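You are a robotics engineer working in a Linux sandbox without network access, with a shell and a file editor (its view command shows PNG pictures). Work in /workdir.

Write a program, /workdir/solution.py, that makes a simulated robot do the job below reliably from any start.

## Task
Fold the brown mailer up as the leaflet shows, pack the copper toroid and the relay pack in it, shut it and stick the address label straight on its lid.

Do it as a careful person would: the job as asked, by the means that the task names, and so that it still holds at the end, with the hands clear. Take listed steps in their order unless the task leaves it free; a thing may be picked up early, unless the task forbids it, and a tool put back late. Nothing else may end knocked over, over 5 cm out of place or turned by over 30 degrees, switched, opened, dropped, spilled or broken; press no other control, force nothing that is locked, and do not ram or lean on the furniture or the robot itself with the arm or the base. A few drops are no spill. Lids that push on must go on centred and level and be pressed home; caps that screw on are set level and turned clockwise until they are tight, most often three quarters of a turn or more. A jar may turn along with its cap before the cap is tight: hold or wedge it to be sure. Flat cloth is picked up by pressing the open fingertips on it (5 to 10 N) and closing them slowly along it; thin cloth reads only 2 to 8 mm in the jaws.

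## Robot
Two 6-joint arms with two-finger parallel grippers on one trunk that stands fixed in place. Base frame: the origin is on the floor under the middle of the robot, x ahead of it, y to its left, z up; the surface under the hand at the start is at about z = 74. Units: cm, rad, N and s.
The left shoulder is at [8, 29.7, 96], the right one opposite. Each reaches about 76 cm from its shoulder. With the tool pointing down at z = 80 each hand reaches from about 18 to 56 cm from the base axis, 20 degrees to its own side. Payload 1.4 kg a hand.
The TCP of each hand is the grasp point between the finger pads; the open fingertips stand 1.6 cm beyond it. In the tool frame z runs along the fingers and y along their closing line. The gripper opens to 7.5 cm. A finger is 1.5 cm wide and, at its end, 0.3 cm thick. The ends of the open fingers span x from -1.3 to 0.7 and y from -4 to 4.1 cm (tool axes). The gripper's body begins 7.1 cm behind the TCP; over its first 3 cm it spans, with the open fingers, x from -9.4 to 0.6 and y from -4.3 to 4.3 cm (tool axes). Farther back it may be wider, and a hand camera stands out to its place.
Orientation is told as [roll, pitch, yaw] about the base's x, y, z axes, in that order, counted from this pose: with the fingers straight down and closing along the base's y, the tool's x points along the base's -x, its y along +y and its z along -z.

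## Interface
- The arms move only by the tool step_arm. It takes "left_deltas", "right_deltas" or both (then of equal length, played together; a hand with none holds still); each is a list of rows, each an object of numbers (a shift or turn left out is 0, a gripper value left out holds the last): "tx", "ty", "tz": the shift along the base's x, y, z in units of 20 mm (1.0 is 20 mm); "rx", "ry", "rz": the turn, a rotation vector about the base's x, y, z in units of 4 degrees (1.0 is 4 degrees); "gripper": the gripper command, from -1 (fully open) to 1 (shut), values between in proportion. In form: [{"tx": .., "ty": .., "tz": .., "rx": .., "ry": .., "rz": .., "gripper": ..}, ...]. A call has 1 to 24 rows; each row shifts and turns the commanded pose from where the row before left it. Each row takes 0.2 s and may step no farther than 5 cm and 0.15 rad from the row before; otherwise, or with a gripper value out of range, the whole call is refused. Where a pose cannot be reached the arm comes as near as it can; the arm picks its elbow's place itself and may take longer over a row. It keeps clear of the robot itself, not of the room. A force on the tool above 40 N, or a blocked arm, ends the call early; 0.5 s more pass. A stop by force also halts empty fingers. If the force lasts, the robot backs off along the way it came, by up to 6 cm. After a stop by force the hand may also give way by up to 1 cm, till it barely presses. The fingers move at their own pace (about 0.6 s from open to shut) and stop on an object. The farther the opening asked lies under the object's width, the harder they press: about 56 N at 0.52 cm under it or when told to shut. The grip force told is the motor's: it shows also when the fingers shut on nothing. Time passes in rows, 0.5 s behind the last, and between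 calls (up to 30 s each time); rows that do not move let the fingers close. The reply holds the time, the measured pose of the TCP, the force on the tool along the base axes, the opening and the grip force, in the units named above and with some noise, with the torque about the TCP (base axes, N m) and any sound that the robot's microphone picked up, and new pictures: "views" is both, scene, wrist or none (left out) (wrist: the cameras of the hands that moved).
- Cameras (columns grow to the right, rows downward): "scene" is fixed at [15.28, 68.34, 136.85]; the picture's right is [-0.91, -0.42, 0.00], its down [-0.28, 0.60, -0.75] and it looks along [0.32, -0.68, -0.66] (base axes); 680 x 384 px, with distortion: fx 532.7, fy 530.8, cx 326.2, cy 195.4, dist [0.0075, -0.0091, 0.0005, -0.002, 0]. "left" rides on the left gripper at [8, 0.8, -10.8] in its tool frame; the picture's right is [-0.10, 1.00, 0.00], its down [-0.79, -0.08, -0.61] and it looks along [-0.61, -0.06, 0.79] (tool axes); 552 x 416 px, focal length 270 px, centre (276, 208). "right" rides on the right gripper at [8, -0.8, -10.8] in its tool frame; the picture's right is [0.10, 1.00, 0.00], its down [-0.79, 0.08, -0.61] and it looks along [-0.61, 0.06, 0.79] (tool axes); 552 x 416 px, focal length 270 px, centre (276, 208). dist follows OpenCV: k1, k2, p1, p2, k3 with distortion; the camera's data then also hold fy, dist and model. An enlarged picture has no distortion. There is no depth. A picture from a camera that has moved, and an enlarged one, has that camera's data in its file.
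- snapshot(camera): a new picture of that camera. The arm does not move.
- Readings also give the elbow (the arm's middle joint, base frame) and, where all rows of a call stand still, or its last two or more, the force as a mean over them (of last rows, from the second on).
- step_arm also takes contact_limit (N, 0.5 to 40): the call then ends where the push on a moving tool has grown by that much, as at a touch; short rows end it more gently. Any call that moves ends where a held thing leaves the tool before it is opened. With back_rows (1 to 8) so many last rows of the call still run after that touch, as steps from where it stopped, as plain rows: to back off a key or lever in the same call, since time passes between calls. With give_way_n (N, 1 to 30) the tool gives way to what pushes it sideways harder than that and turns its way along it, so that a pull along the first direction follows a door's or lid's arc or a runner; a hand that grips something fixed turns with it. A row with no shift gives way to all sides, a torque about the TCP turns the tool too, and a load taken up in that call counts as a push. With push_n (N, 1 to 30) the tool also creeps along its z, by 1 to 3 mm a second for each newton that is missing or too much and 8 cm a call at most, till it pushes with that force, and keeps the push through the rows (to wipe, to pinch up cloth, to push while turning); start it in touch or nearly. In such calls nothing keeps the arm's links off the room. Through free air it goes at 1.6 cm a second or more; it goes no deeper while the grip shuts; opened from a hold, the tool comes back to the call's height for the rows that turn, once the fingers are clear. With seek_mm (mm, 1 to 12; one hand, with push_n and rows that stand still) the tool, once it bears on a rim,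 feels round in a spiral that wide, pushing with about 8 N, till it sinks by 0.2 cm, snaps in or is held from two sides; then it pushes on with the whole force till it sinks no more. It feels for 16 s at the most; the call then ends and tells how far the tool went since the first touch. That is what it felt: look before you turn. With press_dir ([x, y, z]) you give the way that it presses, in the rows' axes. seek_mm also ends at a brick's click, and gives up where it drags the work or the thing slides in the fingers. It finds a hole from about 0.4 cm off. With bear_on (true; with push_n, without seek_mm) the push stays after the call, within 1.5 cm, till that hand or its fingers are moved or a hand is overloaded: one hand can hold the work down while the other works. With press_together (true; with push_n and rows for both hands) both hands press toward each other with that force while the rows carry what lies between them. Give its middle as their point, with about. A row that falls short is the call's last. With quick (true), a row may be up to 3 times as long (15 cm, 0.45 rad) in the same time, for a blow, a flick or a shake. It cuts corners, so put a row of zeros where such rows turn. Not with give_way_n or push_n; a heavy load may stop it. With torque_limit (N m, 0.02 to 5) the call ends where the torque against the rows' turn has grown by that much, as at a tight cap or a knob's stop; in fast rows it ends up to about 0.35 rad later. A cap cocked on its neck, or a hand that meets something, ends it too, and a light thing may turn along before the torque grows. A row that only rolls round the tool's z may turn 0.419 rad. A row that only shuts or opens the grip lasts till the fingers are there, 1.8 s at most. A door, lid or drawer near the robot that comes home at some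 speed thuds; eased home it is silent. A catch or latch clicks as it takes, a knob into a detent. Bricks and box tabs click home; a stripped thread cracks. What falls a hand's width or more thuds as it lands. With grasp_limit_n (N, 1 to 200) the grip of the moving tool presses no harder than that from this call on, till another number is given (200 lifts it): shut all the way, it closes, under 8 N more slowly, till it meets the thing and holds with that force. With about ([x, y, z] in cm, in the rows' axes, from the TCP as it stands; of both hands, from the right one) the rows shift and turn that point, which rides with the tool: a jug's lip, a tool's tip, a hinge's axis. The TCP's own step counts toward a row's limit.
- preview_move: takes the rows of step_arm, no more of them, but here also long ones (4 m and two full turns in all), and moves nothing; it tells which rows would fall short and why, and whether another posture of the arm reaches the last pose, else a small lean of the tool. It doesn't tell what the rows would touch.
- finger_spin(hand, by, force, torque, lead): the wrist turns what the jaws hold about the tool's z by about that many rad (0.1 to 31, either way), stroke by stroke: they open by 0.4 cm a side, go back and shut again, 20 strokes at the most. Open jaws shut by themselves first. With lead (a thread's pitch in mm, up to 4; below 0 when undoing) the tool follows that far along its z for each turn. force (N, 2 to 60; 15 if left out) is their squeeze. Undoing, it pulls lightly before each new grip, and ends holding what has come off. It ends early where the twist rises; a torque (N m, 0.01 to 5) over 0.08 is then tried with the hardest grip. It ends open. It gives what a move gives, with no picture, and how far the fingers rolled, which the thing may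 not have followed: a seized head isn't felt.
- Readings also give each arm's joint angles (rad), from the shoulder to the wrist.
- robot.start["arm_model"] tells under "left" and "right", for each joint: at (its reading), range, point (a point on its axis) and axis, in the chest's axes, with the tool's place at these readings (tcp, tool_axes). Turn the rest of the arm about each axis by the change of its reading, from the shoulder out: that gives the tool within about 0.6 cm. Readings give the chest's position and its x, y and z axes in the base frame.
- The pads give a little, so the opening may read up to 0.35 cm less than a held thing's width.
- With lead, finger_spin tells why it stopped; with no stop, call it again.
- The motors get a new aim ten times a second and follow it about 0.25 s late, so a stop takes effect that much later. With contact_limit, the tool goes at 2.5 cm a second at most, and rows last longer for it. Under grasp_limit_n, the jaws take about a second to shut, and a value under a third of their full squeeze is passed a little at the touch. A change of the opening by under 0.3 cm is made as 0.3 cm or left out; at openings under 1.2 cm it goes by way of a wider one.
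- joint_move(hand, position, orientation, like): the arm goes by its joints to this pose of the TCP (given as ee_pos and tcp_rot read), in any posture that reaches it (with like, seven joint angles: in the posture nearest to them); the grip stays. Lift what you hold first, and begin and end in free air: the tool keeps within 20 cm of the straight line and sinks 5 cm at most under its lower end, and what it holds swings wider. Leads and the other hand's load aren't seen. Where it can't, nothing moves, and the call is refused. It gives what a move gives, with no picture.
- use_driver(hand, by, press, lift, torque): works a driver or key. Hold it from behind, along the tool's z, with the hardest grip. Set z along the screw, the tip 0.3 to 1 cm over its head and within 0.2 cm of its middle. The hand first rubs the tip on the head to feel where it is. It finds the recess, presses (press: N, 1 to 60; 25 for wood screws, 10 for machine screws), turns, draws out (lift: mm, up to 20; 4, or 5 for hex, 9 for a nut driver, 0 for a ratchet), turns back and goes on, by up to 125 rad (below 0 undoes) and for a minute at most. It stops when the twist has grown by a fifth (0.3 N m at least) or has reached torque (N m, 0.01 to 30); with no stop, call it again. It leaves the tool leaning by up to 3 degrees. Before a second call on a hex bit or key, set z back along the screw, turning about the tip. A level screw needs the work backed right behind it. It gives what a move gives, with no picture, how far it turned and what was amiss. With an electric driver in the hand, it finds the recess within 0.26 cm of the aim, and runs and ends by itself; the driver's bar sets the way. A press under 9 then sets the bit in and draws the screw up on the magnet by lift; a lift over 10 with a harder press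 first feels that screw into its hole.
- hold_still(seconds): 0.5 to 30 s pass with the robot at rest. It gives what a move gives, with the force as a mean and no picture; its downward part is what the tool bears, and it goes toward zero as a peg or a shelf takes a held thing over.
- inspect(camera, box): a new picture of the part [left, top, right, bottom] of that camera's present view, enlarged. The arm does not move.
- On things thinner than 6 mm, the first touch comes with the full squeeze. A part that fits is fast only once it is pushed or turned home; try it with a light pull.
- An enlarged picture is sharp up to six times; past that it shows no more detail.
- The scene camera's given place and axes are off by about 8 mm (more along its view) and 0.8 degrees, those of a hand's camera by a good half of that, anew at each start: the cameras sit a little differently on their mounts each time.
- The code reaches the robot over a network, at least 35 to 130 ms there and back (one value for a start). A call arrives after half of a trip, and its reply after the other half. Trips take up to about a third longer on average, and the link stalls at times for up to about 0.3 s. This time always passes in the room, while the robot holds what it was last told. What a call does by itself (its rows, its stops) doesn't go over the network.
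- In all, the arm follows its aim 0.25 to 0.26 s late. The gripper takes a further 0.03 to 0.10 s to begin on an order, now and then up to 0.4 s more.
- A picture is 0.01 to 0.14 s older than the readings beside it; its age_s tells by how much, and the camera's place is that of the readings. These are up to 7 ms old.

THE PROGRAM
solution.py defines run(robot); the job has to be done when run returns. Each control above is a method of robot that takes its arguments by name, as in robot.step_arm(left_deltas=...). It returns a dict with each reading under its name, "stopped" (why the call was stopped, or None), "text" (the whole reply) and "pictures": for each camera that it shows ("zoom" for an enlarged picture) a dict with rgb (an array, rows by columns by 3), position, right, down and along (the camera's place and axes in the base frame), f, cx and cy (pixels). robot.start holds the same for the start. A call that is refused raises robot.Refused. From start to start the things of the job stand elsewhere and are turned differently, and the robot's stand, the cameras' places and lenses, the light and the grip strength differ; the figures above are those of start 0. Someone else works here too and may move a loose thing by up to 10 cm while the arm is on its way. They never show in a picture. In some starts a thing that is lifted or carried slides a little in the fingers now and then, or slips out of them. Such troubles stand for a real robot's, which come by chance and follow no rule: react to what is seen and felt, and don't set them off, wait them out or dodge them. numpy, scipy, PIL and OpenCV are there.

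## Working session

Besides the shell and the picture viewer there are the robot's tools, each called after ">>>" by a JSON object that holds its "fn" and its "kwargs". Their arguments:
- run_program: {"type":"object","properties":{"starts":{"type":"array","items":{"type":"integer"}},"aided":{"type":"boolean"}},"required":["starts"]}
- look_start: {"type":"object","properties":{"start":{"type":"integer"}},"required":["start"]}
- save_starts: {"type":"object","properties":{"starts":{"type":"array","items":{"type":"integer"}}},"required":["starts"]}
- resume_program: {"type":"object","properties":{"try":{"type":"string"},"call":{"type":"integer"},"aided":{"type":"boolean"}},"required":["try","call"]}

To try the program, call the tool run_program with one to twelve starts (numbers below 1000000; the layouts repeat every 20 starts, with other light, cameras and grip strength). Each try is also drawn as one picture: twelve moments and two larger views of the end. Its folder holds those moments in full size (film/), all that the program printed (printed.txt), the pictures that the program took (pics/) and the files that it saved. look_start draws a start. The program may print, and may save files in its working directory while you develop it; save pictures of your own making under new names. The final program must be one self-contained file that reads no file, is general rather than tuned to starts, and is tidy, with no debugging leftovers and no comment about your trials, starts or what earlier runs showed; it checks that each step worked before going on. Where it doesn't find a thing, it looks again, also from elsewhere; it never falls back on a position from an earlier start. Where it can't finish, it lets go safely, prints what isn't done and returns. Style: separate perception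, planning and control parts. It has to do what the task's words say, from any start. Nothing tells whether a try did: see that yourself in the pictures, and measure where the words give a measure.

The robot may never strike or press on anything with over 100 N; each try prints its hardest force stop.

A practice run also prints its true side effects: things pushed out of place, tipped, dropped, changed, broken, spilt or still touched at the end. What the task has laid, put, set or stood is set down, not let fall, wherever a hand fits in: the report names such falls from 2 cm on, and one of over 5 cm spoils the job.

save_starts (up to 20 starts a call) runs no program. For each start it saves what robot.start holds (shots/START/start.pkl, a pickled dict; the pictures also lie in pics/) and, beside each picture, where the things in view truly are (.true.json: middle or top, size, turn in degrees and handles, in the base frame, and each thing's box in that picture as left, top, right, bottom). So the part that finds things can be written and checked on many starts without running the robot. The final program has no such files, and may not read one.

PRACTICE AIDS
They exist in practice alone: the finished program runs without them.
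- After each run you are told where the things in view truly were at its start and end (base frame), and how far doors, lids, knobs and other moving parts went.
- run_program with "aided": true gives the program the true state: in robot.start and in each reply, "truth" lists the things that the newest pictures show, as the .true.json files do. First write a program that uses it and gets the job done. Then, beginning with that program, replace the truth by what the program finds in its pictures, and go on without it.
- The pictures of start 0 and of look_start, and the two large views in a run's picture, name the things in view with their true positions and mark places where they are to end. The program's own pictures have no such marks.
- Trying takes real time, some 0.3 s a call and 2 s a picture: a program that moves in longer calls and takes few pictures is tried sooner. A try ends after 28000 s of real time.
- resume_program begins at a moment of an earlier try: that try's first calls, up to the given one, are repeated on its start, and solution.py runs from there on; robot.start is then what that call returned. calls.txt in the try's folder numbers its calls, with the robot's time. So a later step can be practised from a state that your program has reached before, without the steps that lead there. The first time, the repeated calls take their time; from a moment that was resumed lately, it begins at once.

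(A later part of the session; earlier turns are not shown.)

```bash
cd /workdir; cat src/50_folding.py
```

```text
# ---------------------------------------------------------------- control: working on the card


class Bench:
    """Both hands at work on the mailer."""

    def __init__(self, rig, watcher):
        self.rig, self.belief, self.room, self.arms = rig, rig.belief, rig.room, rig.arms
        self.watcher, self.holding = watcher, {}

    def play(self, frame, options=None, **paths):
        self.rig.play({hand: [step.within(frame) for step in path] for hand, path in paths.items()}, **options or {})

    def slide(self, plan):
        """Slides the mailer along a path under the fingertips."""
        self.rig.travel(dict.fromkeys(HANDS, 0), **{hand: raised(tools[0], 3) for hand, tools in plan.tools.items()})
        self.rig.settle(*HANDS, within=0.25, tries=2)
        self.watcher.look(*HANDS)
        self.rig.play({hand: [Step(raised(tools[0], z)) for z in (2, 1.1)] + touch_down(tools[0], plan.PRESS) for hand, tools in plan.tools.items()})
        tips = lambda: np.array([apply(self.arms[hand].tool, FINGERTIP) for hand in HANDS]) * [1, 1, 0]
        held, more = apply(inv(self.belief.box), tips()), np.zeros((2, 3))
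        pull = lambda way: plan.PRESS * (plan.DRAG * way / max(np.linalg.norm(way), 0.5) - Z)
        self.rig.play({hand: [Step(b, force=pull((b - a)[:3, 3])) for a, b in zip(tools, tools[1:])] for hand, tools in plan.tools.items()})
        for _ in range(3):
            lags = apply(plan.path[-1], held) - tips()
            self.note("slid", "left", lags=lags[:, :2].ravel(), right=self.rig.reply["right_wrist_force"])
            if np.linalg.norm(lags, axis=1).max() < 0.6:
                break
            more = more * (np.sum(more * lags, 1, keepdims=True) > 0) + np.clip(lags, -0.8, 0.8)
            self.rig.play({hand: [Step(plan.tools[hand][-1], force=pull(lag) + extra)] * 2 for hand, lag, extra in zip(HANDS, lags, more)})
        (u, v, _), (x, y, _) = held[1] - held[0], np.diff(tips(), axis=0)[0]
        turn = math.atan2(y, x) - math.atan2(v, u)
        self.belief.put(level(*(tips().mean(0) - rot(Z * turn) @ held.mean(0))[:2], turn), 0.8, 4)
        self.let_go(HANDS, 3)

    def carry(self, plan):
        """Slides the mailer along a path by its front wall."""
        hand, grip = plan.hand, plan.grip
        self.take_hold(hand, grip, **{OTHER[hand]: rest_pose(OTHER[hand])})
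        self.rig.play({hand: [Step(frame @ grip.tool) for frame in plan.path[1:]]})
        self.rig.settle(hand, within=0.2, tries=2)
        self.belief.put(plan.path[-1], 0.6, 3)
        self.holding[hand] = (plan.path[-1], grip)
        self.release(hand)

    def tip(self, hand, frame, own=(0, 0, TIP)):
        """Where a point of the tool is, in the mailer's frame."""
        return apply(inv(frame) @ self.arms[hand].tool, own)

    def stand_on(self, hand, frame, start, at, press):
        """Touches down gently; returns the press to ask for so that the force read comes to the wanted one."""
        gentle = press - 7
        self.play(frame, **{hand: touch_down(start, gentle, at)})
        return float(np.clip(press + gentle - self.rig.reply[hand + "_wrist_force"][2], gentle, press + 2))

    def pinch(self, plan, attempt):
        """Shuts the fingers of one hand on a panel's edge, from try to try a little differently, and raises it."""
        hand, name, other = plan.hand, plan.edge.name, OTHER[plan.hand]
        self.rig.travel({hand: OPEN}, **{hand: self.belief.box @ raised(plan.start(), 3.5), other: rest_pose(other)})
        self.watcher.look(hand)
        frame, angle = self.belief.box, self.belief.angles[name] * (self.belief.angles[name] > rad(4))
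        start, at = plan.start(angle, attempt), plan.standing if angle else plan.middle
        self.rig.go(speed=1, **{hand: frame @ raised(start, 0.7 + plan.edge.length * math.sin(angle))})
        self.rig.settle(hand, within=0.1)
        if angle:
            self.rig.go(speed=0.5, **{hand: frame @ raised(start, 0.7)})
        press = self.stand_on(hand, frame, start, at, plan.TRIES[attempt % len(plan.TRIES)][2])
        self.play(frame, plan.SQUEEZE, **{hand: [Step(start, 6.0, -Z * press, at)] * 5})
        path = plan.rolling(start, plan.FIRST_ROLL * np.arange(1, 5) / 4, press + 2)
        self.play(frame, plan.SQUEEZE, **{hand: path})
        self.note("catch", hand, attempt=attempt, press=press, squeeze=self.rig.reply[hand + "_finger_force"])
        if self.arms[hand].opening < plan.WIDTH + 0.4 or self.rig.reply[hand + "_finger_force"] < 4:
            self.open_pinch(hand, frame, path[-1])
            raise Trouble("the fingers did not catch the edge")
        path = plan.rolling(start, np.r_[plan.FIRST_ROLL, np.linspace(plan.FIRST_ROLL, plan.roll, 9)], press + 2)
        self.play(frame, plan.SQUEEZE, **{hand: path})
        self.rig.robot.hold_still(seconds=10)
        self.note("rolled", hand)
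        self.open_pinch(hand, frame, path[-1])
        self.belief.expect(name, deg(angle) + 11, 8)

    def open_pinch(self, hand, frame, last):
        self.play(frame, **{hand: [Step(last.target, width, last.force * share, last.at)
                                   for width, share in ((last.width, 0.6), (OPEN, 0.5), (OPEN, 0.4), (OPEN, 0))]})
        self.play(frame, dict(grasp_limit_n=200), **{hand: [Step(raised(last.target, z)) for z in (0.5, 1.5, 3)]})
        self.belief.nudged(0.5, 2)

    def fold_over(self, plan, end=143, dwell=8):
        """Pushes a raised panel over to an angle, so that its crease takes a set."""
        hand, holder, edge, frame = plan.hand, OTHER[plan.hand], plan.edge, self.belief.box
        start = self.belief.angles[edge.name]
        depth = min(plan.DEPTH, edge.length * math.sin(start) - 0.3)
        self.rig.travel(dict.fromkeys(HANDS, 0), **{hand: frame @ plan.tool(start, -1.5, 1.0), holder: frame @ plan.hold.approach})
        path = [Step(plan.tool(start, depth * k, beyond)) for k, beyond in ((0, 0.9), (1, 0.9), (1, 0.7), (1, 0.4), (1, 0.1))]
        path += [Step(plan.tool(start, depth), force=-edge.out * push) for push in (1.5, 3)]
        self.play(frame, **{hand: path, holder: plan.hold.taking()})
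        self.holding[holder] = (frame, plan.hold)
        angles = np.r_[np.arange(deg(start) + 5, 55, 5), np.arange(max(60, deg(start) + 5), end, 9), end]
        extra = 0.0
        for part in np.split(angles, np.searchsorted(angles, [65, 100, 130])):
            path = [Step(plan.tool(rad(a), np.interp(a, [45, 85], [depth, plan.DEPTH])),
                         force=edge.direction(rad(a + 90)) * edge.moment / (edge.length - plan.DEPTH)
                         - edge.out * (np.interp(a, [30, 70], [3, 0]) + extra * math.sin(rad(a))) - Z * np.interp(a, [140, 175], [0, 5]))
                    for a in part]
            if path:
                self.play(frame, **{hand: path})
                lag = self.tip(hand, frame, plan.corner) - apply(path[-1].target, plan.corner)
                extra += 1.5 * (lag @ edge.out) * (part[-1] > 80)
                self.note("at", hand, angle=part[-1], lag=lag)
        self.rig.robot.hold_still(seconds=dwell)
        path = [Step(plan.tool(rad(a), plan.DEPTH)) for a in np.arange(end - 14, 75, -14)]
        self.play(frame, **{hand: path + [Step(pose(edge.out * 0.5 * k + Z * 0.9 * k) @ path[-1].target) for k in (1, 2, 3)]})
        self.belief.nudged(0.2, 1)
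        self.belief.expect(edge.name, 0.56 * end, 7)

    def take_hold(self, holder, hold, widths=None, **goals):
        """Brings the holding hand to its hold, unless it is there already; the other hand goes to its goal."""
        widths = dict(widths or {})
        there = holder in self.holding and gap(self.holding[holder][1].tool, hold.tool)[0] < 0.1
        self.release(*goals, *[] if there else [holder])
        if not there:
            widths[holder], goals[holder] = hold.width, self.belief.box @ hold.approach
        if goals:
            self.rig.travel(widths, **goals)
        if not there:
            self.rig.settle(holder, within=0.15, tries=2)
            self.watcher.look(holder)
            self.take_down(holder, hold)
        if OTHER[holder] in widths:
            self.rig.settle(OTHER[holder], within=0.25, tries=2)
            self.watcher.look(OTHER[holder])

    def take_down(self, holder, hold):
        """Takes the holding hand from its approach to its hold."""
        self.holding[holder] = (self.belief.box, hold)
        self.play(self.belief.box, **{holder: hold.taking()})
        self.belief.nudged(0.2, 1.5)
        if isinstance(hold, FrontGrip):
            self.belief.expect("front", 89, 2)

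    def release(self, *hands):
        """Takes these hands off the mailer, if they hold it."""
        held = {hand: self.holding.pop(hand) for hand in hands if hand in self.holding}
        for part in (lambda hold: hold.loosening(), lambda hold: hold.leaving()):
            paths = {hand: [step.within(frame) for step in part(hold)] for hand, (frame, hold) in held.items() if part(hold)}
            if paths:
                self.rig.play(paths)
        for _, hold in held.values():
            if isinstance(hold, FrontGrip) and not self.watcher.locked:
                self.belief.expect("front", deg(hold.wall), 4)

    def reach_in(self, plan):
        first = plan.stages[0]
        self.play(self.belief.box, **{plan.hand: [Step(plan.drawn_back(first, share)) for share in (0.75, 0.5, 0.3, 0.15, 0, 0)]})

    def push(self, plan, dwell=0):
        first = plan.stages[0]
        self.take_hold(OTHER[plan.hand], plan.hold, {plan.hand: first.width}, **{plan.hand: self.belief.box @ plan.drawn_back(first)})
        self.reach_in(plan)
        self.sweep(plan)
        self.come_back(plan, dwell)

    def swing(self, plan, dwell):
        """Creases a panel by gripping it and turning it about its hinge."""
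        hand, (first, gripped) = plan.hand, plan.stages[:2]
        self.take_hold(OTHER[hand], plan.hold, {hand: first.width}, **{hand: self.belief.box @ plan.drawn_back(first)})
        self.reach_in(plan)
        self.play(self.belief.box, **{hand: [plan.step(gripped)] * 4})
        self.note("gripped", hand)
        if self.arms[hand].opening < 0.1:
            raise Trouble(f"the fingers missed the {plan.panel}")
        self.sweep(plan, 1, feedback=plan.panel.endswith("wing"))
        self.come_back(plan, dwell)
        self.release(OTHER[hand])
        self.belief.nudged(0.5, 2)

    def roll(self, plan):
        """Raises a side wall, rolls its strip over the ears and presses the tab home."""
        side, holder, s = plan.hand, OTHER[plan.hand], SIDES[plan.hand]
        axes = plan.stages[0].axes
        under = lambda out, height=0.0: placed(axes, vec(s * (19.2 + out), -2.6, 0.9 + height), tip_corner(axes, -Z))
        self.take_hold(holder, plan.hold, {side: 0}, **{side: self.belief.box @ under(3.5, 2)})
        frame, grip = self.belief.box, self.holding[holder][1]
        own = lambda steps: [step.within(inv(frame) @ self.holding[holder][0]) for step in steps]
        self.play(frame, **{holder: own(grip.rocking((1.5, 3.5, 5.5, 7.5, 9, 9))),
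                            side: [Step(under(3.5, height)) for height in (1.5, 1, 0.6, 0.3, 0.1, 0)]})
        self.rig.settle(*HANDS, within=0.15, tries=2)
        self.play(frame, **{side: [Step(under(out)) for out in (2.6, 1.7, 0.8, 0)]})
        self.note("under", side)
        self.play(frame, **{holder: own(grip.rocking((7.5, 5.5, 3.5, 1.5, 0)) + [Step(grip.tool, force=grip.force)]),
                            side: [plan.step(stage) for stage in plan.between(*plan.stages[:2], 0.7)]})
        self.sweep(plan, 1, feedback=False)
        self.note("curled", side)
        self.belief.nudged(0.4, 1.5)
        self.seat_tab(side, frame, plan.stages[-1].axes)
        for part in ("outer", "top", "inner", "front ear", "back ear"):
            self.belief.expect(f"{side} {part}", 89.5, 1)
            self.watcher.locked.add(f"{side} {part}")
        self.belief.expect("front", 88, 3)

    def seat_tab(self, side, frame, axes):
        """Squeezes a rolled wall and strokes it downward until its tab clicks."""
        astride, clicks = lambda z: placed(axes, vec(SIDES[side] * 8.4, 0, z), (0, 0, TIP)), self.rig.clicks
        self.play(frame, **{side: [Step(astride(1.6), 1.7)] * 2 + [Step(astride(1.9), 0)] * 4})
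        for squeeze in (6, 7.5, 10, 12):
            self.play(frame, dict(grasp_limit_n=squeeze), **{side: [Step(astride(1.9), 0)] * 6})
            self.note("light", side)
            if self.arms[side].opening < 0.6:
                break
            self.play(frame, **{side: [Step(astride(z), 0, -Z * squeeze * k) for z, k in ((1.6, 0.3), (1.3, 0.6), (1, 0.9), (0.7, 1.2), (0.7, 1.2))]})
            self.note("stroked", side)
            self.play(frame, dict(grasp_limit_n=200), **{side: [Step(astride(1.2), 0)] + [Step(astride(1.2), 1.6)] * 3})
            if self.rig.clicks > clicks:
                break
            self.play(frame, **{side: [Step(astride(1.9), 1.6)] * 2 + [Step(astride(1.9), 0)] * 4})
        self.play(frame, dict(grasp_limit_n=200), **{side: [Step(astride(1.4) @ pose(-Z * back), 3) for back in (0, 0, 1, 3, 5, 7)]})
        if self.rig.clicks == clicks:
            raise Trouble(f"the {side} wall's tab did not click")

    def shut(self, plan):
        """Leads the creased tuck in behind the front wall and presses the lid down."""
        hand, holder = plan.hand, OTHER[plan.hand]
        self.take_hold(holder, plan.hold, {hand: plan.WIDE}, **{hand: self.belief.box @ plan.approach})
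        frame = self.belief.box
        try:
            self.play(frame, **{hand: plan.bending})
            self.note("wedged", hand)
            self.keep_to(hand, frame, plan.leaning)
            self.note("leaned", hand)
            self.release(holder)
            self.keep_to(hand, frame, plan.leading)
            self.note("led", hand)
            self.play(frame, **{hand: plan.pressing})
            self.note("pressed", hand)
            if self.tip(hand, frame, plan.pressing[-1].at)[2] > HEIGHT + 1.1:
                raise Trouble("the lid did not go down")
            self.rig.robot.hold_still(seconds=30)
            for name in ("lid", "tuck", "left wing", "right wing"):
                self.belief.expect(name, 90, 3)
        finally:
            self.belief.nudged(0.5, 2)
            self.let_go([hand], 3, OPEN)
            self.rig.rise(hand, TABLE_Z + 19)

    def press_lid(self, hand, hold):
        """Holds the lid down until its crease has taken a set."""
        self.rig.travel({hand: 0}, **{hand: self.belief.box @ raised(hold.tool, 4.5), OTHER[hand]: rest_pose(OTHER[hand])})
        self.play(self.belief.box, **{hand: [Step(raised(hold.tool, z), force=-Z * 3) for z in (3.5, 2.7, 2, 1.5)] + hold.taking()})
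        self.rig.robot.hold_still(seconds=30)
        self.note("pressed", hand)
        self.play(self.belief.box, **{hand: hold.leaving()})
        self.belief.expect("lid", 87, 4)

    def keep_to(self, hand, frame, path):
        """Plays a path bit by bit, pushing the harder the farther the fingers trail it."""
        more = np.zeros(3)
        for first in range(0, len(path), 2):
            part = path[first:first + 2]
            for _ in range(4):
                self.play(frame, **{hand: [Step(step.target, step.width, step.force + more, step.at) for step in part]})
                part = part[-1:]
                lag = apply(part[0].target, part[0].at) - self.tip(hand, frame, part[0].at)
                more = more + Push.GAIN * lag
                if np.linalg.norm(lag) < 0.25:
                    break
            self.note("kept", hand, lag=lag, more=more)
            if np.linalg.norm(lag) > 0.9:
                raise Trouble("something is in the hand's way")

    def tilt_base(self, plan):
        """Creases the flat back wall so far that a finger gets under the tuck, and lifts it over; one hand always holds the base."""
        hand, holder = plan.hand, OTHER[plan.hand]
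        self.take_hold(hand, plan.grip, {holder: 0}, **{holder: self.belief.box @ plan.hold.approach})
        frame, grip = self.holding[hand]
        self.take_down(holder, plan.hold)
        self.play(frame, **{hand: grip.lifting(np.linspace(0, plan.tilt, 14)[1:])})
        self.rig.robot.hold_still(seconds=8)
        self.note("tilted", hand)
        self.play(frame, **{hand: grip.lifting(np.linspace(plan.tilt, 24, 7)[1:])})
        self.release(holder)
        self.play(frame, **{hand: grip.lifting(np.linspace(24, 0, 7)[1:])})
        self.play(frame, **{hand: [Step(grip.tool, force=grip.force)] * 2})
        self.belief.expect("back", 22, 6)
        self.belief.nudged(0.4, 2)
        self.take_hold(holder, plan.push.hold)
        self.note("handed", holder)
        self.push(plan.push)

    def act(self, plan, stages, more=np.zeros(3), then=()):
        """Takes the working hand through these stages of a push, and the holding hand along if it has to tilt the mailer."""
        paths = {plan.hand: [step.within(self.belief.box) for step in [plan.step(stage, more) for stage in stages] + list(then)]}
        if "tilt" in stages[0].angles:
            frame, grip = self.holding[OTHER[plan.hand]]
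            paths[OTHER[plan.hand]] = [step.within(frame) for step in grip.lifting([stage.angles["tilt"] for stage in stages])]
        self.rig.play(paths)

    def sweep(self, plan, first=0, feedback=True):
        """Carries out a push from one of its stages on; the holding hand stays down."""
        hand, frame = plan.hand, self.belief.box
        more = np.zeros(3)
        for a, b in zip(plan.stages[first:], plan.stages[first + 1:]):
            stages = plan.between(a, b)
            for _ in range(1 + plan.CORRECTIONS):
                self.act(plan, stages, more)
                lag = apply(plan.step(b).target, plan.tip(b)) - self.tip(hand, frame, plan.tip(b))
                more, stages = more + plan.GAIN * feedback * lag, [b]
                more *= min(1.0, 5 / (np.linalg.norm(more) + 1e-9))
                if (abs(lag @ plan.normal(b)) < 0.45 and np.linalg.norm(lag) < 0.8) or not feedback:
                    break
            self.note("at", hand, angles=np.array(list(b.angles.values())), lag=lag, more=more)

    def come_back(self, plan, dwell):
        """Lets the crease take its set, and follows the panel back."""
        hand, frame = plan.hand, self.belief.box
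        if dwell:
            self.rig.robot.hold_still(seconds=dwell)
        self.note("pushed", hand)
        stages = plan.stages[-1:] + plan.returns
        self.act(plan, [stage for a, b in zip(stages, stages[1:]) for stage in plan.between(a, b, 2.0)])
        self.play(frame, **{hand: [Step(plan.drawn_back(stages[-1], share)) for share in (0, 0.2, 0.5, 1)]})
        self.belief.nudged(0.2, 1)
        for name, angle in stages[-1].angles.items():
            if name in HINGES and abs(rad(angle) - self.belief.angles[name]) > rad(3):
                self.belief.expect(name, angle, 8)

    def let_go(self, hands, height, width=None):
        goals = {hand: self.arms[hand].goal for hand in hands}
        self.rig.play({hand: [Step(goal, force=-Z * press) for press in (4, 0)] + [Step(raised(goal, z), width) for z in (0.5, 1.5, height)]
                       for hand, goal in goals.items()})

    def back_off(self):
        """After trouble: lets go of whatever the hands hold or press on, and draws them back."""
        card = cKDTree(apply(self.belief.box, mailer_points(self.belief.angles)))
        for hand in sorted(HANDS, key=lambda hand: hand in self.holding):
            arm = self.arms[hand]
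            try:
                if hand in self.holding:
                    self.release(hand)
                elif card.query(apply(arm.tool, FINGERTIP))[0] < 3 or apply(arm.tool, FINGERTIP)[2] < TABLE_Z + 3:
                    width = min(max(arm.opening + 1.5, 2.5), OPEN)
                    self.rig.play({hand: [Step(arm.tool @ pose(-Z * back), width) for back in (0, 0.3, 1, 2.5, 4, 5.5)]}, grasp_limit_n=200)
                self.rig.grip(hand, arm.width)
            except Trouble:
                self.rig.reset_command(hand)
        self.belief.nudged(0.8, 4)

    def note(self, *_, **__):
        pass
```

```bash
cd /workdir; cat src/35_strokes.py
```

```text
# ---------------------------------------------------------------- planning: strokes, in the mailer's frame

OPEN = 7.5
CREASE_MOMENT = 0.7  # N cm, for each cm of crease
PRESS = 20.0  # N: with which a hand holds the blank down
FACE_SLOPE = rad(8)  # of the fingers' outer faces


class Step:
    """One row's aim for one hand: the tool's pose, the opening, and a force to push with at a point of the tool."""

    def __init__(self, target, width=None, force=None, at=(0, 0, TIP)):
        self.target, self.width, self.force, self.at = target, width, force, at

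    def within(self, frame):
        return Step(frame @ self.target, self.width, None if self.force is None else frame[:3, :3] @ self.force, self.at)


def raised(tool, height):
    return pose(height * Z) @ tool


class Edge:
    """A spot on the outer edge of a panel that lies on the table, and the arc on which it rises."""

    def __init__(self, name, spot):
        _, point, self.axis, _ = PANELS[name]
        self.name, self.out = name, np.cross(Z, self.axis)
        self.moment = CREASE_MOMENT * np.ptp(PANELS[name][3] @ self.axis)
        self.length = (vec(*spot, 0) - point) @ self.out
        self.hinge = vec(*spot, CARD / 2) - self.length * self.out

    def direction(self, angle):
        return self.out * math.cos(angle) + Z * math.sin(angle)


class Pinch:
    """Raises a flat panel with one hand: one open finger stands on its parent, the other is shut on its edge,
    and the hand rolls over the standing finger."""

    FIRST_ROLL, WIDTH = rad(8), 4.5
    # From try to try: degrees by which the standing finger is lower, the gap left at the edge, and the press (N).
    TRIES = ((0, 0.45, 19), (0.6, 0.65, 21), (-0.6, 0.55, 21), (1.2, 0.5, 19), (-1.2, 0.7, 20))
    SQUEEZE = dict(grasp_limit_n=20)

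    def __init__(self, edge, hand, side, slant, roll):
        self.edge, self.hand, self.roll = edge, hand, rad(roll)
        upright = aimed(Z + side * math.tan(rad(slant)), side)
        outer, self.middle = np.sign(upright[:, 1] @ edge.out) * Y, vec(0.45 * np.sign(slant), 0, TIP)
        self.catching, self.standing = self.middle + 3.73 * outer, self.middle - 3.8 * outer
        self.axes = rot(-edge.axis * (CARD + 0.03) / OPEN) @ upright
        rolling = self.rolling(self.start(), np.linspace(0, self.roll, 3), 25)
        self.stroke = [Step(raised(self.start(), 2.5), OPEN)] + rolling + [Step(raised(rolling[-1].target, 3), OPEN)]

    def start(self, angle=0.0, attempt=0):
        """The tool's pose before its fingers shut on a panel that stands at this angle."""
        tilt, gap, _ = self.TRIES[attempt % len(self.TRIES)]
        spot = self.edge.hinge * [1, 1, 0] + self.edge.out * (self.edge.length * math.cos(angle) + gap + 0.3 * (angle > 0))
        level = placed(self.axes, spot, self.catching)
        if angle > 0:
            return turn_about(apply(level, self.standing), self.edge.axis * 0.3 * self.edge.length * math.sin(angle) / OPEN) @ level
        return turn_about(apply(level, self.middle), self.edge.axis * rad(tilt)) @ level

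    def rolling(self, start, rolls, press):
        return [Step(turn_about(apply(start, self.standing), self.edge.axis * roll) @ start, self.WIDTH, -Z * press, self.standing)
                for roll in rolls]

    def fits(self, room, frame, angles):
        return (apply(frame @ self.start(), self.catching)[0] > room.things["table"].edge + 0.6
                and room.allows(self.hand, [step.within(frame) for step in self.stroke], standing_card(frame, [angles], family(self.edge.name))))


class Press:
    """Holds the mailer down with the shut fingertips."""

    def __init__(self, axes, point, force=PRESS, width=0.0, touched=()):
        lowest = tip_corner(axes, -Z) * [1, abs(axes[2, 1]) > 0.05, 1]
        self.tool, self.force, self.width, self.touched = placed(axes, point, lowest), -Z * force, width, touched
        self.approach = raised(self.tool, 2)

    def taking(self):
        return [Step(raised(self.tool, 1))] + touch_down(self.tool, -self.force[2])

    def loosening(self):
        return []

    def leaving(self):
        return [Step(self.tool, force=-Z * press) for press in (5, 0)] + [Step(raised(self.tool, z)) for z in (0.5, 1.5, 3)]


def leaning_axes(side, near, out, back, turn):
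    """Tool axes that lean by so many degrees toward two directions, the camera being turned from the second toward the first."""
    return aimed(Z + side * math.tan(rad(out)) + near * math.tan(rad(back)), near * math.cos(rad(turn)) + side * math.sin(rad(turn)))


def presses(hand, points, frame, height=CARD, force=PRESS, touched=()):
    """Ways for one hand to press on one of these points, the more upright ones first."""
    side = frame[:3, :3].T @ Y * -SIDES[hand]
    near = frame[:3, :3].T @ -X
    leans = [(15, 15), (25, 0), (25, 25), (5, 30), (25, -15), (38, 0), (35, 25), (15, 40), (38, -20), (48, 0), (45, 30),
             (54, 0), (54, 25)]
    axes = [leaning_axes(side, near, *lean, turn) for lean in leans for turn in (45, 0, 90)]
    return [Press(a, vec(*point, height), force, 0.0, touched) for point in points for a in axes]


class Grip:
    """Holds the mailer by the faces of a panel."""

    width = 5.0

    def __init__(self, tool, touched, first, force=5, reach_in=5.0):
        """`first` is the pose in which the panel is taken."""
        self.tool, self.touched, self.first, self.force, self.reach_in = tool, touched, first, -Z * force, reach_in
        self.approach = self.first @ pose(-reach_in * Z)

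    def taking(self):
        return ([Step(blend(self.approach, self.first, share)) for share in (0.2, 0.5, 0.76, 1, 1)]
                + [Step(self.first, 0)] * 4 + self.setting())

    def setting(self):
        return [Step(blend(self.first, self.tool, share), force=self.force) for share in np.linspace(0.2, 1, 5)]

    def loosening(self):
        return [Step(self.tool, 0, self.force * 0.3)] + [Step(self.tool, self.width)] * 2

    def leaving(self):
        return [Step(self.tool @ pose(-Z * self.reach_in * k)) for k in (0.2, 0.6, 1)]


class FrontGrip(Grip):
    """Holds the mailer by its front wall, and sets that wall upright."""

    def __init__(self, hand, angles, along, slant, height=2.8, width=5.0):
        side, self.hand, self.width, self.wall = SIDES[hand] * X, hand, width, angles["front"]
        flat = placed(aimed(-Y + side * math.tan(rad(slant)), side), vec(0, -HALF_WIDTH - height, CARD / 2) + along * side, (0, 0, TIP))
        upright, first = (panel_poses({"front": wall})["front"] @ flat for wall in (rad(89), self.wall))
        super().__init__(upright, ("front",), first, 9, np.interp(slant, [38, 57], [5, 6.5]))

    def lifting(self, tilts):
        """Steps that tilt the mailer about its back edge by so many degrees."""
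        return [Step(tilted(rad(tilt)) @ self.tool) for tilt in tilts]

    def rocking(self, tilts):
        """Steps that tilt the mailer about its edge on this hand's side by so many degrees."""
        s = SIDES[self.hand]
        return [Step(turn_about(s * HALF_LENGTH * X, s * rad(tilt) * Y) @ self.tool) for tilt in tilts]


def front_grips(hand, angles):
    return [FrontGrip(hand, angles, along, slant) for slant in (28, 38) for along in (4.4, 3.2)]


class Fold:
    """Folds a raised panel right over with the flat of the shut fingers while the other hand holds the blank."""

    DEPTH = 1.8

    def __init__(self, edge, hand, side, slant, lean, anchors):
        """The fingers slant to one side, and lean outward, by so many degrees."""
        self.edge, self.hand, self.anchors, self.hold = edge, hand, anchors, None
        self.axes = aimed(Z + edge.out * math.tan(rad(lean)) + side * math.tan(rad(slant)), side)
        self.face = rad(90 - lean) + FACE_SLOPE
        self.corner = tip_corner(self.axes, -edge.out - Z)
        self.stroke = [Step(self.tool(rad(angle), depth, beyond))
                       for angle, depth, beyond in ((25, 1.4, 1), (65, 1.6, 0), (110, self.DEPTH, 0), (155, self.DEPTH, 0))]

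    def tool(self, angle, depth=0.0, beyond=0.0):
        """The tool's pose with the panel's edge lying on the finger, `depth` above its tip."""
        edge = self.edge
        tip = (edge.hinge + edge.length * edge.direction(angle) - depth * edge.direction(max(angle, self.face))
               - CARD / 2 * edge.direction(angle + math.pi / 2))
        return placed(self.axes, tip + beyond * edge.out, self.corner)

    def fits(self, room, frame, angles):
        """Whether both hands have room with the mailer in this frame; chooses the holding hand's pose."""
        holder, name = OTHER[self.hand], self.edge.name
        if not room.allows(self.hand, [step.within(frame) for step in self.stroke], standing_card(frame, [angles], family(name))):
            return False
        swept = [{name: angle} for angle in rad([45, 70, 90, 110, 135, 160])]
        self.hold = choose_hold(room, holder, frame, presses(holder, self.anchors, frame), self.stroke, swept)
        return self.hold is not None


class Together:
    """Strokes of several kinds that must all have room; of each kind the first that has is chosen."""

    def __init__(self, *kinds):
        self.kinds, self.chosen = kinds, []

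    def fits(self, room, frame, angles):
        found = (fitting(room, frame, ways, angles) for ways in self.kinds)
        self.chosen = list(itertools.takewhile(bool, found))
        return len(self.chosen) == len(self.kinds)


def pinches(hands):
    """The ways to raise the flat front wall, the preferred ones first."""
    return [Pinch(Edge("front", (along * SIDES[hand], -10.2)), hand, SIDES[hand] * X, slant, roll)
            for roll in (30, 25) for hand in hands for slant in (0, 8, 15) for along in (3.5, 7)]


def front_folds():
    """The ways to fold the raised front wall over."""
    return [Fold(Edge("front", (along * s, -10.2)), hand, s * X, slant, lean, [(-2 * s, 2.6), (-4 * s, 2.6)])
            for lean in (0, -10) for slant in (12, 22, 30) for along in (5.5, 7.5) for hand, s in SIDES.items()]


def touch_down(tool, press, at=(0, 0, TIP)):
    """Steps that bring the fingertips down on a spot and press."""
    return [Step(raised(tool, z)) for z in (0.5, 0.15)] + [Step(tool, force=-Z * press * k, at=at) for k in (0.3, 0.65, 1, 1)]
```

```bash
cd /workdir; cat src/60_job.py
```

```text
# ---------------------------------------------------------------- the job


class Job:
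    """Decides from the state of things what is to be done next."""

    MOST_TRIES = 6

    def __init__(self, robot):
        self.rig = Rig(robot)
        self.belief, self.room = self.rig.belief, self.rig.room
        self.watcher = Watcher(self.rig)
        self.bench = Bench(self.rig, self.watcher)
        self.handling = Handling(self.bench)
        self.tries, self.done, self.parked, self.layout = collections.Counter(), set(), set(), None
        self.moving = []  # the hinges that the present task may move
        self.misses, self.front_was = 0, -90.0  # tries that have not raised the front wall, and its angle before the last
        self.unchecked = False  # whether an item has been handled since the last look into the mailer
        self.laying = None  # the plan for laying the label, once it has been taken

    def angle(self, name):
        return deg(self.belief.angles[name])

    @property
    def handy(self):
        """Whether the front wall can be gripped."""
        return self.angle("front") > 55 and self.angle("lid") < 66

    def short(self, name, wanted, enough):
        """Whether a panel needs more folding; after some tries a smaller angle will do."""
        return self.angle(name) < (wanted if self.tries[name] < 3 else enough)

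    def next_task(self):
        """The next task's name, what does it, and the hinges that it may move; None when all is done."""
        open_sides = [side for side in ("right", "left") if side + " outer" not in self.watcher.locked]
        if "calibration" not in self.done:
            return "calibration", self.calibrate, []
        if "clearing" not in self.done:
            return "clearing", self.clear_the_way, []
        if len(open_sides) == 2 and self.angle("back") < 9 and self.angle("front") < (70 if self.tries["folding over"] < 3 else 55):
            return "front", self.fold_front, ["front"]
        if len(open_sides) == 2 and ("back" not in self.done or self.angle("back") < 50):
            return "back", self.fold_back, ["back", "lid"]
        for side, end in [(side, "back") for side in open_sides] + [(side, "front") for side in open_sides[::-1]]:
            name = f"{side} {end} ear"
            if self.short(name, 82, 77):
                return name, functools.partial(self.fold_ear, side, end), [end, name]
        if open_sides and self.angle("back") < (81 if self.tries["uprighting"] < 2 else 0):
            return "uprighting", self.upright_back, ["back"]
        if open_sides:
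            return "rolling", functools.partial(self.roll, open_sides), ["back"]
        if self.unchecked:
            return "contents", self.check_contents, []
        for item in ITEMS:
            if item.name not in self.done:
                return item.name, functools.partial(self.pack, item), []
        if self.angle("lid") < 40:
            for side in ("right", "left"):
                if self.short(side + " wing", 82, 79):
                    return side + " wing", functools.partial(self.fold_wing, side), ["lid", side + " wing"]
            if self.short("tuck", 50, 42):
                return "tuck", self.fold_tuck, ["lid", "tuck"]
        if self.angle("lid") < 66:
            return "lid", self.shut, ["lid", "tuck"]
        if self.short("lid", 86, 78):
            return "lid", self.press_lid, ["lid"]
        if "label" not in self.done:
            return "label", self.stick_label, ["lid"]
        if "smoothing" not in self.done:
            return "smoothing", self.smooth_label, ["lid"]
        return None

    def work(self):
        """Carries out one task after the other, and looks after each what it has achieved."""
        while (task := self.next_task()) is not None:
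            name, action, self.moving = task
            self.tries[name] += 1
            if self.tries[name] > self.MOST_TRIES + {"front": 20, "back": 4}.get(name, 0):
                raise Trouble(f"{name}: it did not work out in several tries")
            try:
                action()
                self.bench.release(*HANDS)
                self.room.caution = 0.0
            except Trouble as trouble:
                print(f"{name}: {trouble}")
                self.bench.back_off()
            self.review(self.moving)

    def review(self, hinges):
        """Measures the mailer anew; tries again if that fails."""
        for _ in range(2):
            try:
                return self.watcher.observe(hinges)
            except Trouble as trouble:
                print(f"looking: {trouble}")
                self.bench.back_off()
        return self.watcher.observe(hinges)

    def prepare(self, planner):
        """A planner's plan for the mailer where it lies; first moves it if there is none, or if it lies awkwardly."""
        goal, home = None, self.layout.home
        for moves in range(10):
            box = self.belief.box
            plan, cost = planner(box), awkwardness(box, home)
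            if plan is not None and (cost < 4 or moves > 4 or not self.handy):
                return plan
            goal = best_frame(self.room, home, self.belief.angles, planner) if goal is None else goal
            if plan is not None and (goal is None or cost < awkwardness(goal, home) + 4):
                return planner(box)
            if goal is None:
                break
            self.move(goal)
        raise Trouble("there is no room for the hands")

    def stroke(self, ways):
        """The first of some ways to work on a panel that there is room for, once the mailer lies well."""
        return self.prepare(lambda frame: fitting(self.room, frame, ways(self.belief.angles), self.belief.angles))

    def move(self, goal):
        angles = self.belief.angles
        path = plan_slide(self.room, self.belief.box, goal, angles)
        carry = Carry(self.room, path, angles) if self.handy else None
        if carry is not None and len(carry.path) > 1:
            self.bench.carry(carry)
        else:
            self.bench.slide(Slide(self.room, path, angles))
        self.review(["front"] if self.angle("front") > 5 else [])

    def calibrate(self):
        self.watcher.calibrate()
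        self.done.add("calibration")

    def clear_the_way(self):
        """Chooses where the mailer is to be folded, and moves an item that is in the way or hard to reach from there."""
        for item in set(ITEMS) - set(self.watcher.places):
            self.watcher.search_item(item)
        self.layout = self.layout or Layout(self.room, self.belief.box)
        for item, place in self.watcher.places.items():
            planner = functools.partial(plan_parking, self.room, item, kept_clear=self.layout.covered)
            if item.name not in self.parked and not self.layout.suits(self.room, item, place) and planner(place) is not None:
                self.handling.transfer(item, planner, False)
                self.tries["clearing"] = 0
                return self.parked.add(item.name)
        self.done.add("clearing")

    def fold_front(self):
        self.misses += self.angle("front") < self.front_was + 4
        self.front_was = self.angle("front")
        hands = HANDS if (self.belief.box[1, 3] > -2) == (self.misses // 3 % 2 == 0) else HANDS[::-1]
        fold, *pinch = self.stroke(functools.partial(front_wall_raisings, hands)).chosen
        if pinch:
            return self.bench.pinch(*pinch, self.misses)
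        self.tries["folding over"] += 1
        self.bench.fold_over(fold)

    def fold_back(self):
        wall = self.angle("back")
        if wall < 9:
            self.bench.tilt_base(self.stroke(base_tilts))
        elif wall < 58:
            self.bench.push(self.stroke(lambda angles: itertools.chain(back_wall_pushes(angles, 132), back_wall_pushes(angles, 85) if wall < 25 else ())))
        else:
            self.bench.push(self.stroke(wall_creases), 20)
            self.done.add("back")

    def fold_ear(self, side, end):
        if end == "back":
            self.bench.push(self.stroke(functools.partial(back_ear_pushes, side)), 2)
        else:
            self.bench.swing(self.stroke(functools.partial(front_ear_swings, side)), 2)

    def upright_back(self):
        self.bench.push(self.stroke(back_wall_uprightings), 10)

    def roll(self, sides):
        plan = self.stroke(functools.partial(rolls, sides))
        self.moving += family(plan.hand + " outer")
        self.bench.roll(plan)

    def pack(self, item):
        planner = lambda place, box: plan_packing(self.room, item, place, box, self.belief.angles)
        if item not in self.watcher.places:
            self.watcher.search_item(item)
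        self.prepare(lambda box: planner(self.watcher.places[item], box))
        self.unchecked = True
        self.handling.transfer(item, lambda place: planner(place, self.belief.box), True)
        self.watcher.forget_item(item)

    def check_contents(self):
        inside = self.watcher.contents()
        for item in inside:
            self.watcher.forget_item(item)
        self.done = self.done - {item.name for item in ITEMS} | {item.name for item in inside}
        self.unchecked, self.tries["contents"] = False, 0

    def fold_wing(self, side):
        self.bench.swing(self.stroke(functools.partial(wing_swings, side)), 25)

    def fold_tuck(self):
        self.bench.swing(self.stroke(tuck_swings), 25)

    def shut(self):
        self.bench.shut(self.stroke(shuttings))

    def press_lid(self):
        self.bench.press_lid(*self.prepare(lambda box: lid_press(self.room, box, (0, -2), 13)))

    def stick_label(self):
        if self.laying is None:
            self.watcher.find_label_again()
            takers = list(itertools.islice((peel for peel in peels() if peel.can_take(self.room, self.watcher.label)), 4))
            takers = takers[(self.tries["label"] - 1) // 2:] or takers
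            peel = self.prepare(lambda box: next((peel for peel in takers if fitting(self.room, box, layings(peel), self.belief.angles)), None))
            self.handling.peel(peel)
            self.laying = fitting(self.room, self.belief.box, layings(peel), self.belief.angles)
        if not self.handling.hover(self.laying):
            self.laying = None
            raise Trouble("the fingers did not get the label")
        self.done.add("label")
        self.handling.lay(self.laying)

    def smooth_label(self):
        label = self.watcher.label_on_lid()
        if label is None:
            self.done.remove("label")
            raise Trouble("the label is not on the lid")
        self.handling.smooth(label)
        self.done.add("smoothing")


def run(robot):
    job = Job(robot)
    try:
        job.watcher.find_mounts()
        job.watcher.survey()
        job.work()
        print("The mailer is folded, packed, shut and labelled.")
    except Trouble as trouble:
        print(f"Not done: {trouble}")
        job.bench.back_off()
    with contextlib.suppress(Trouble):
        job.rig.travel(**{hand: rest_pose(hand) for hand in HANDS})
```

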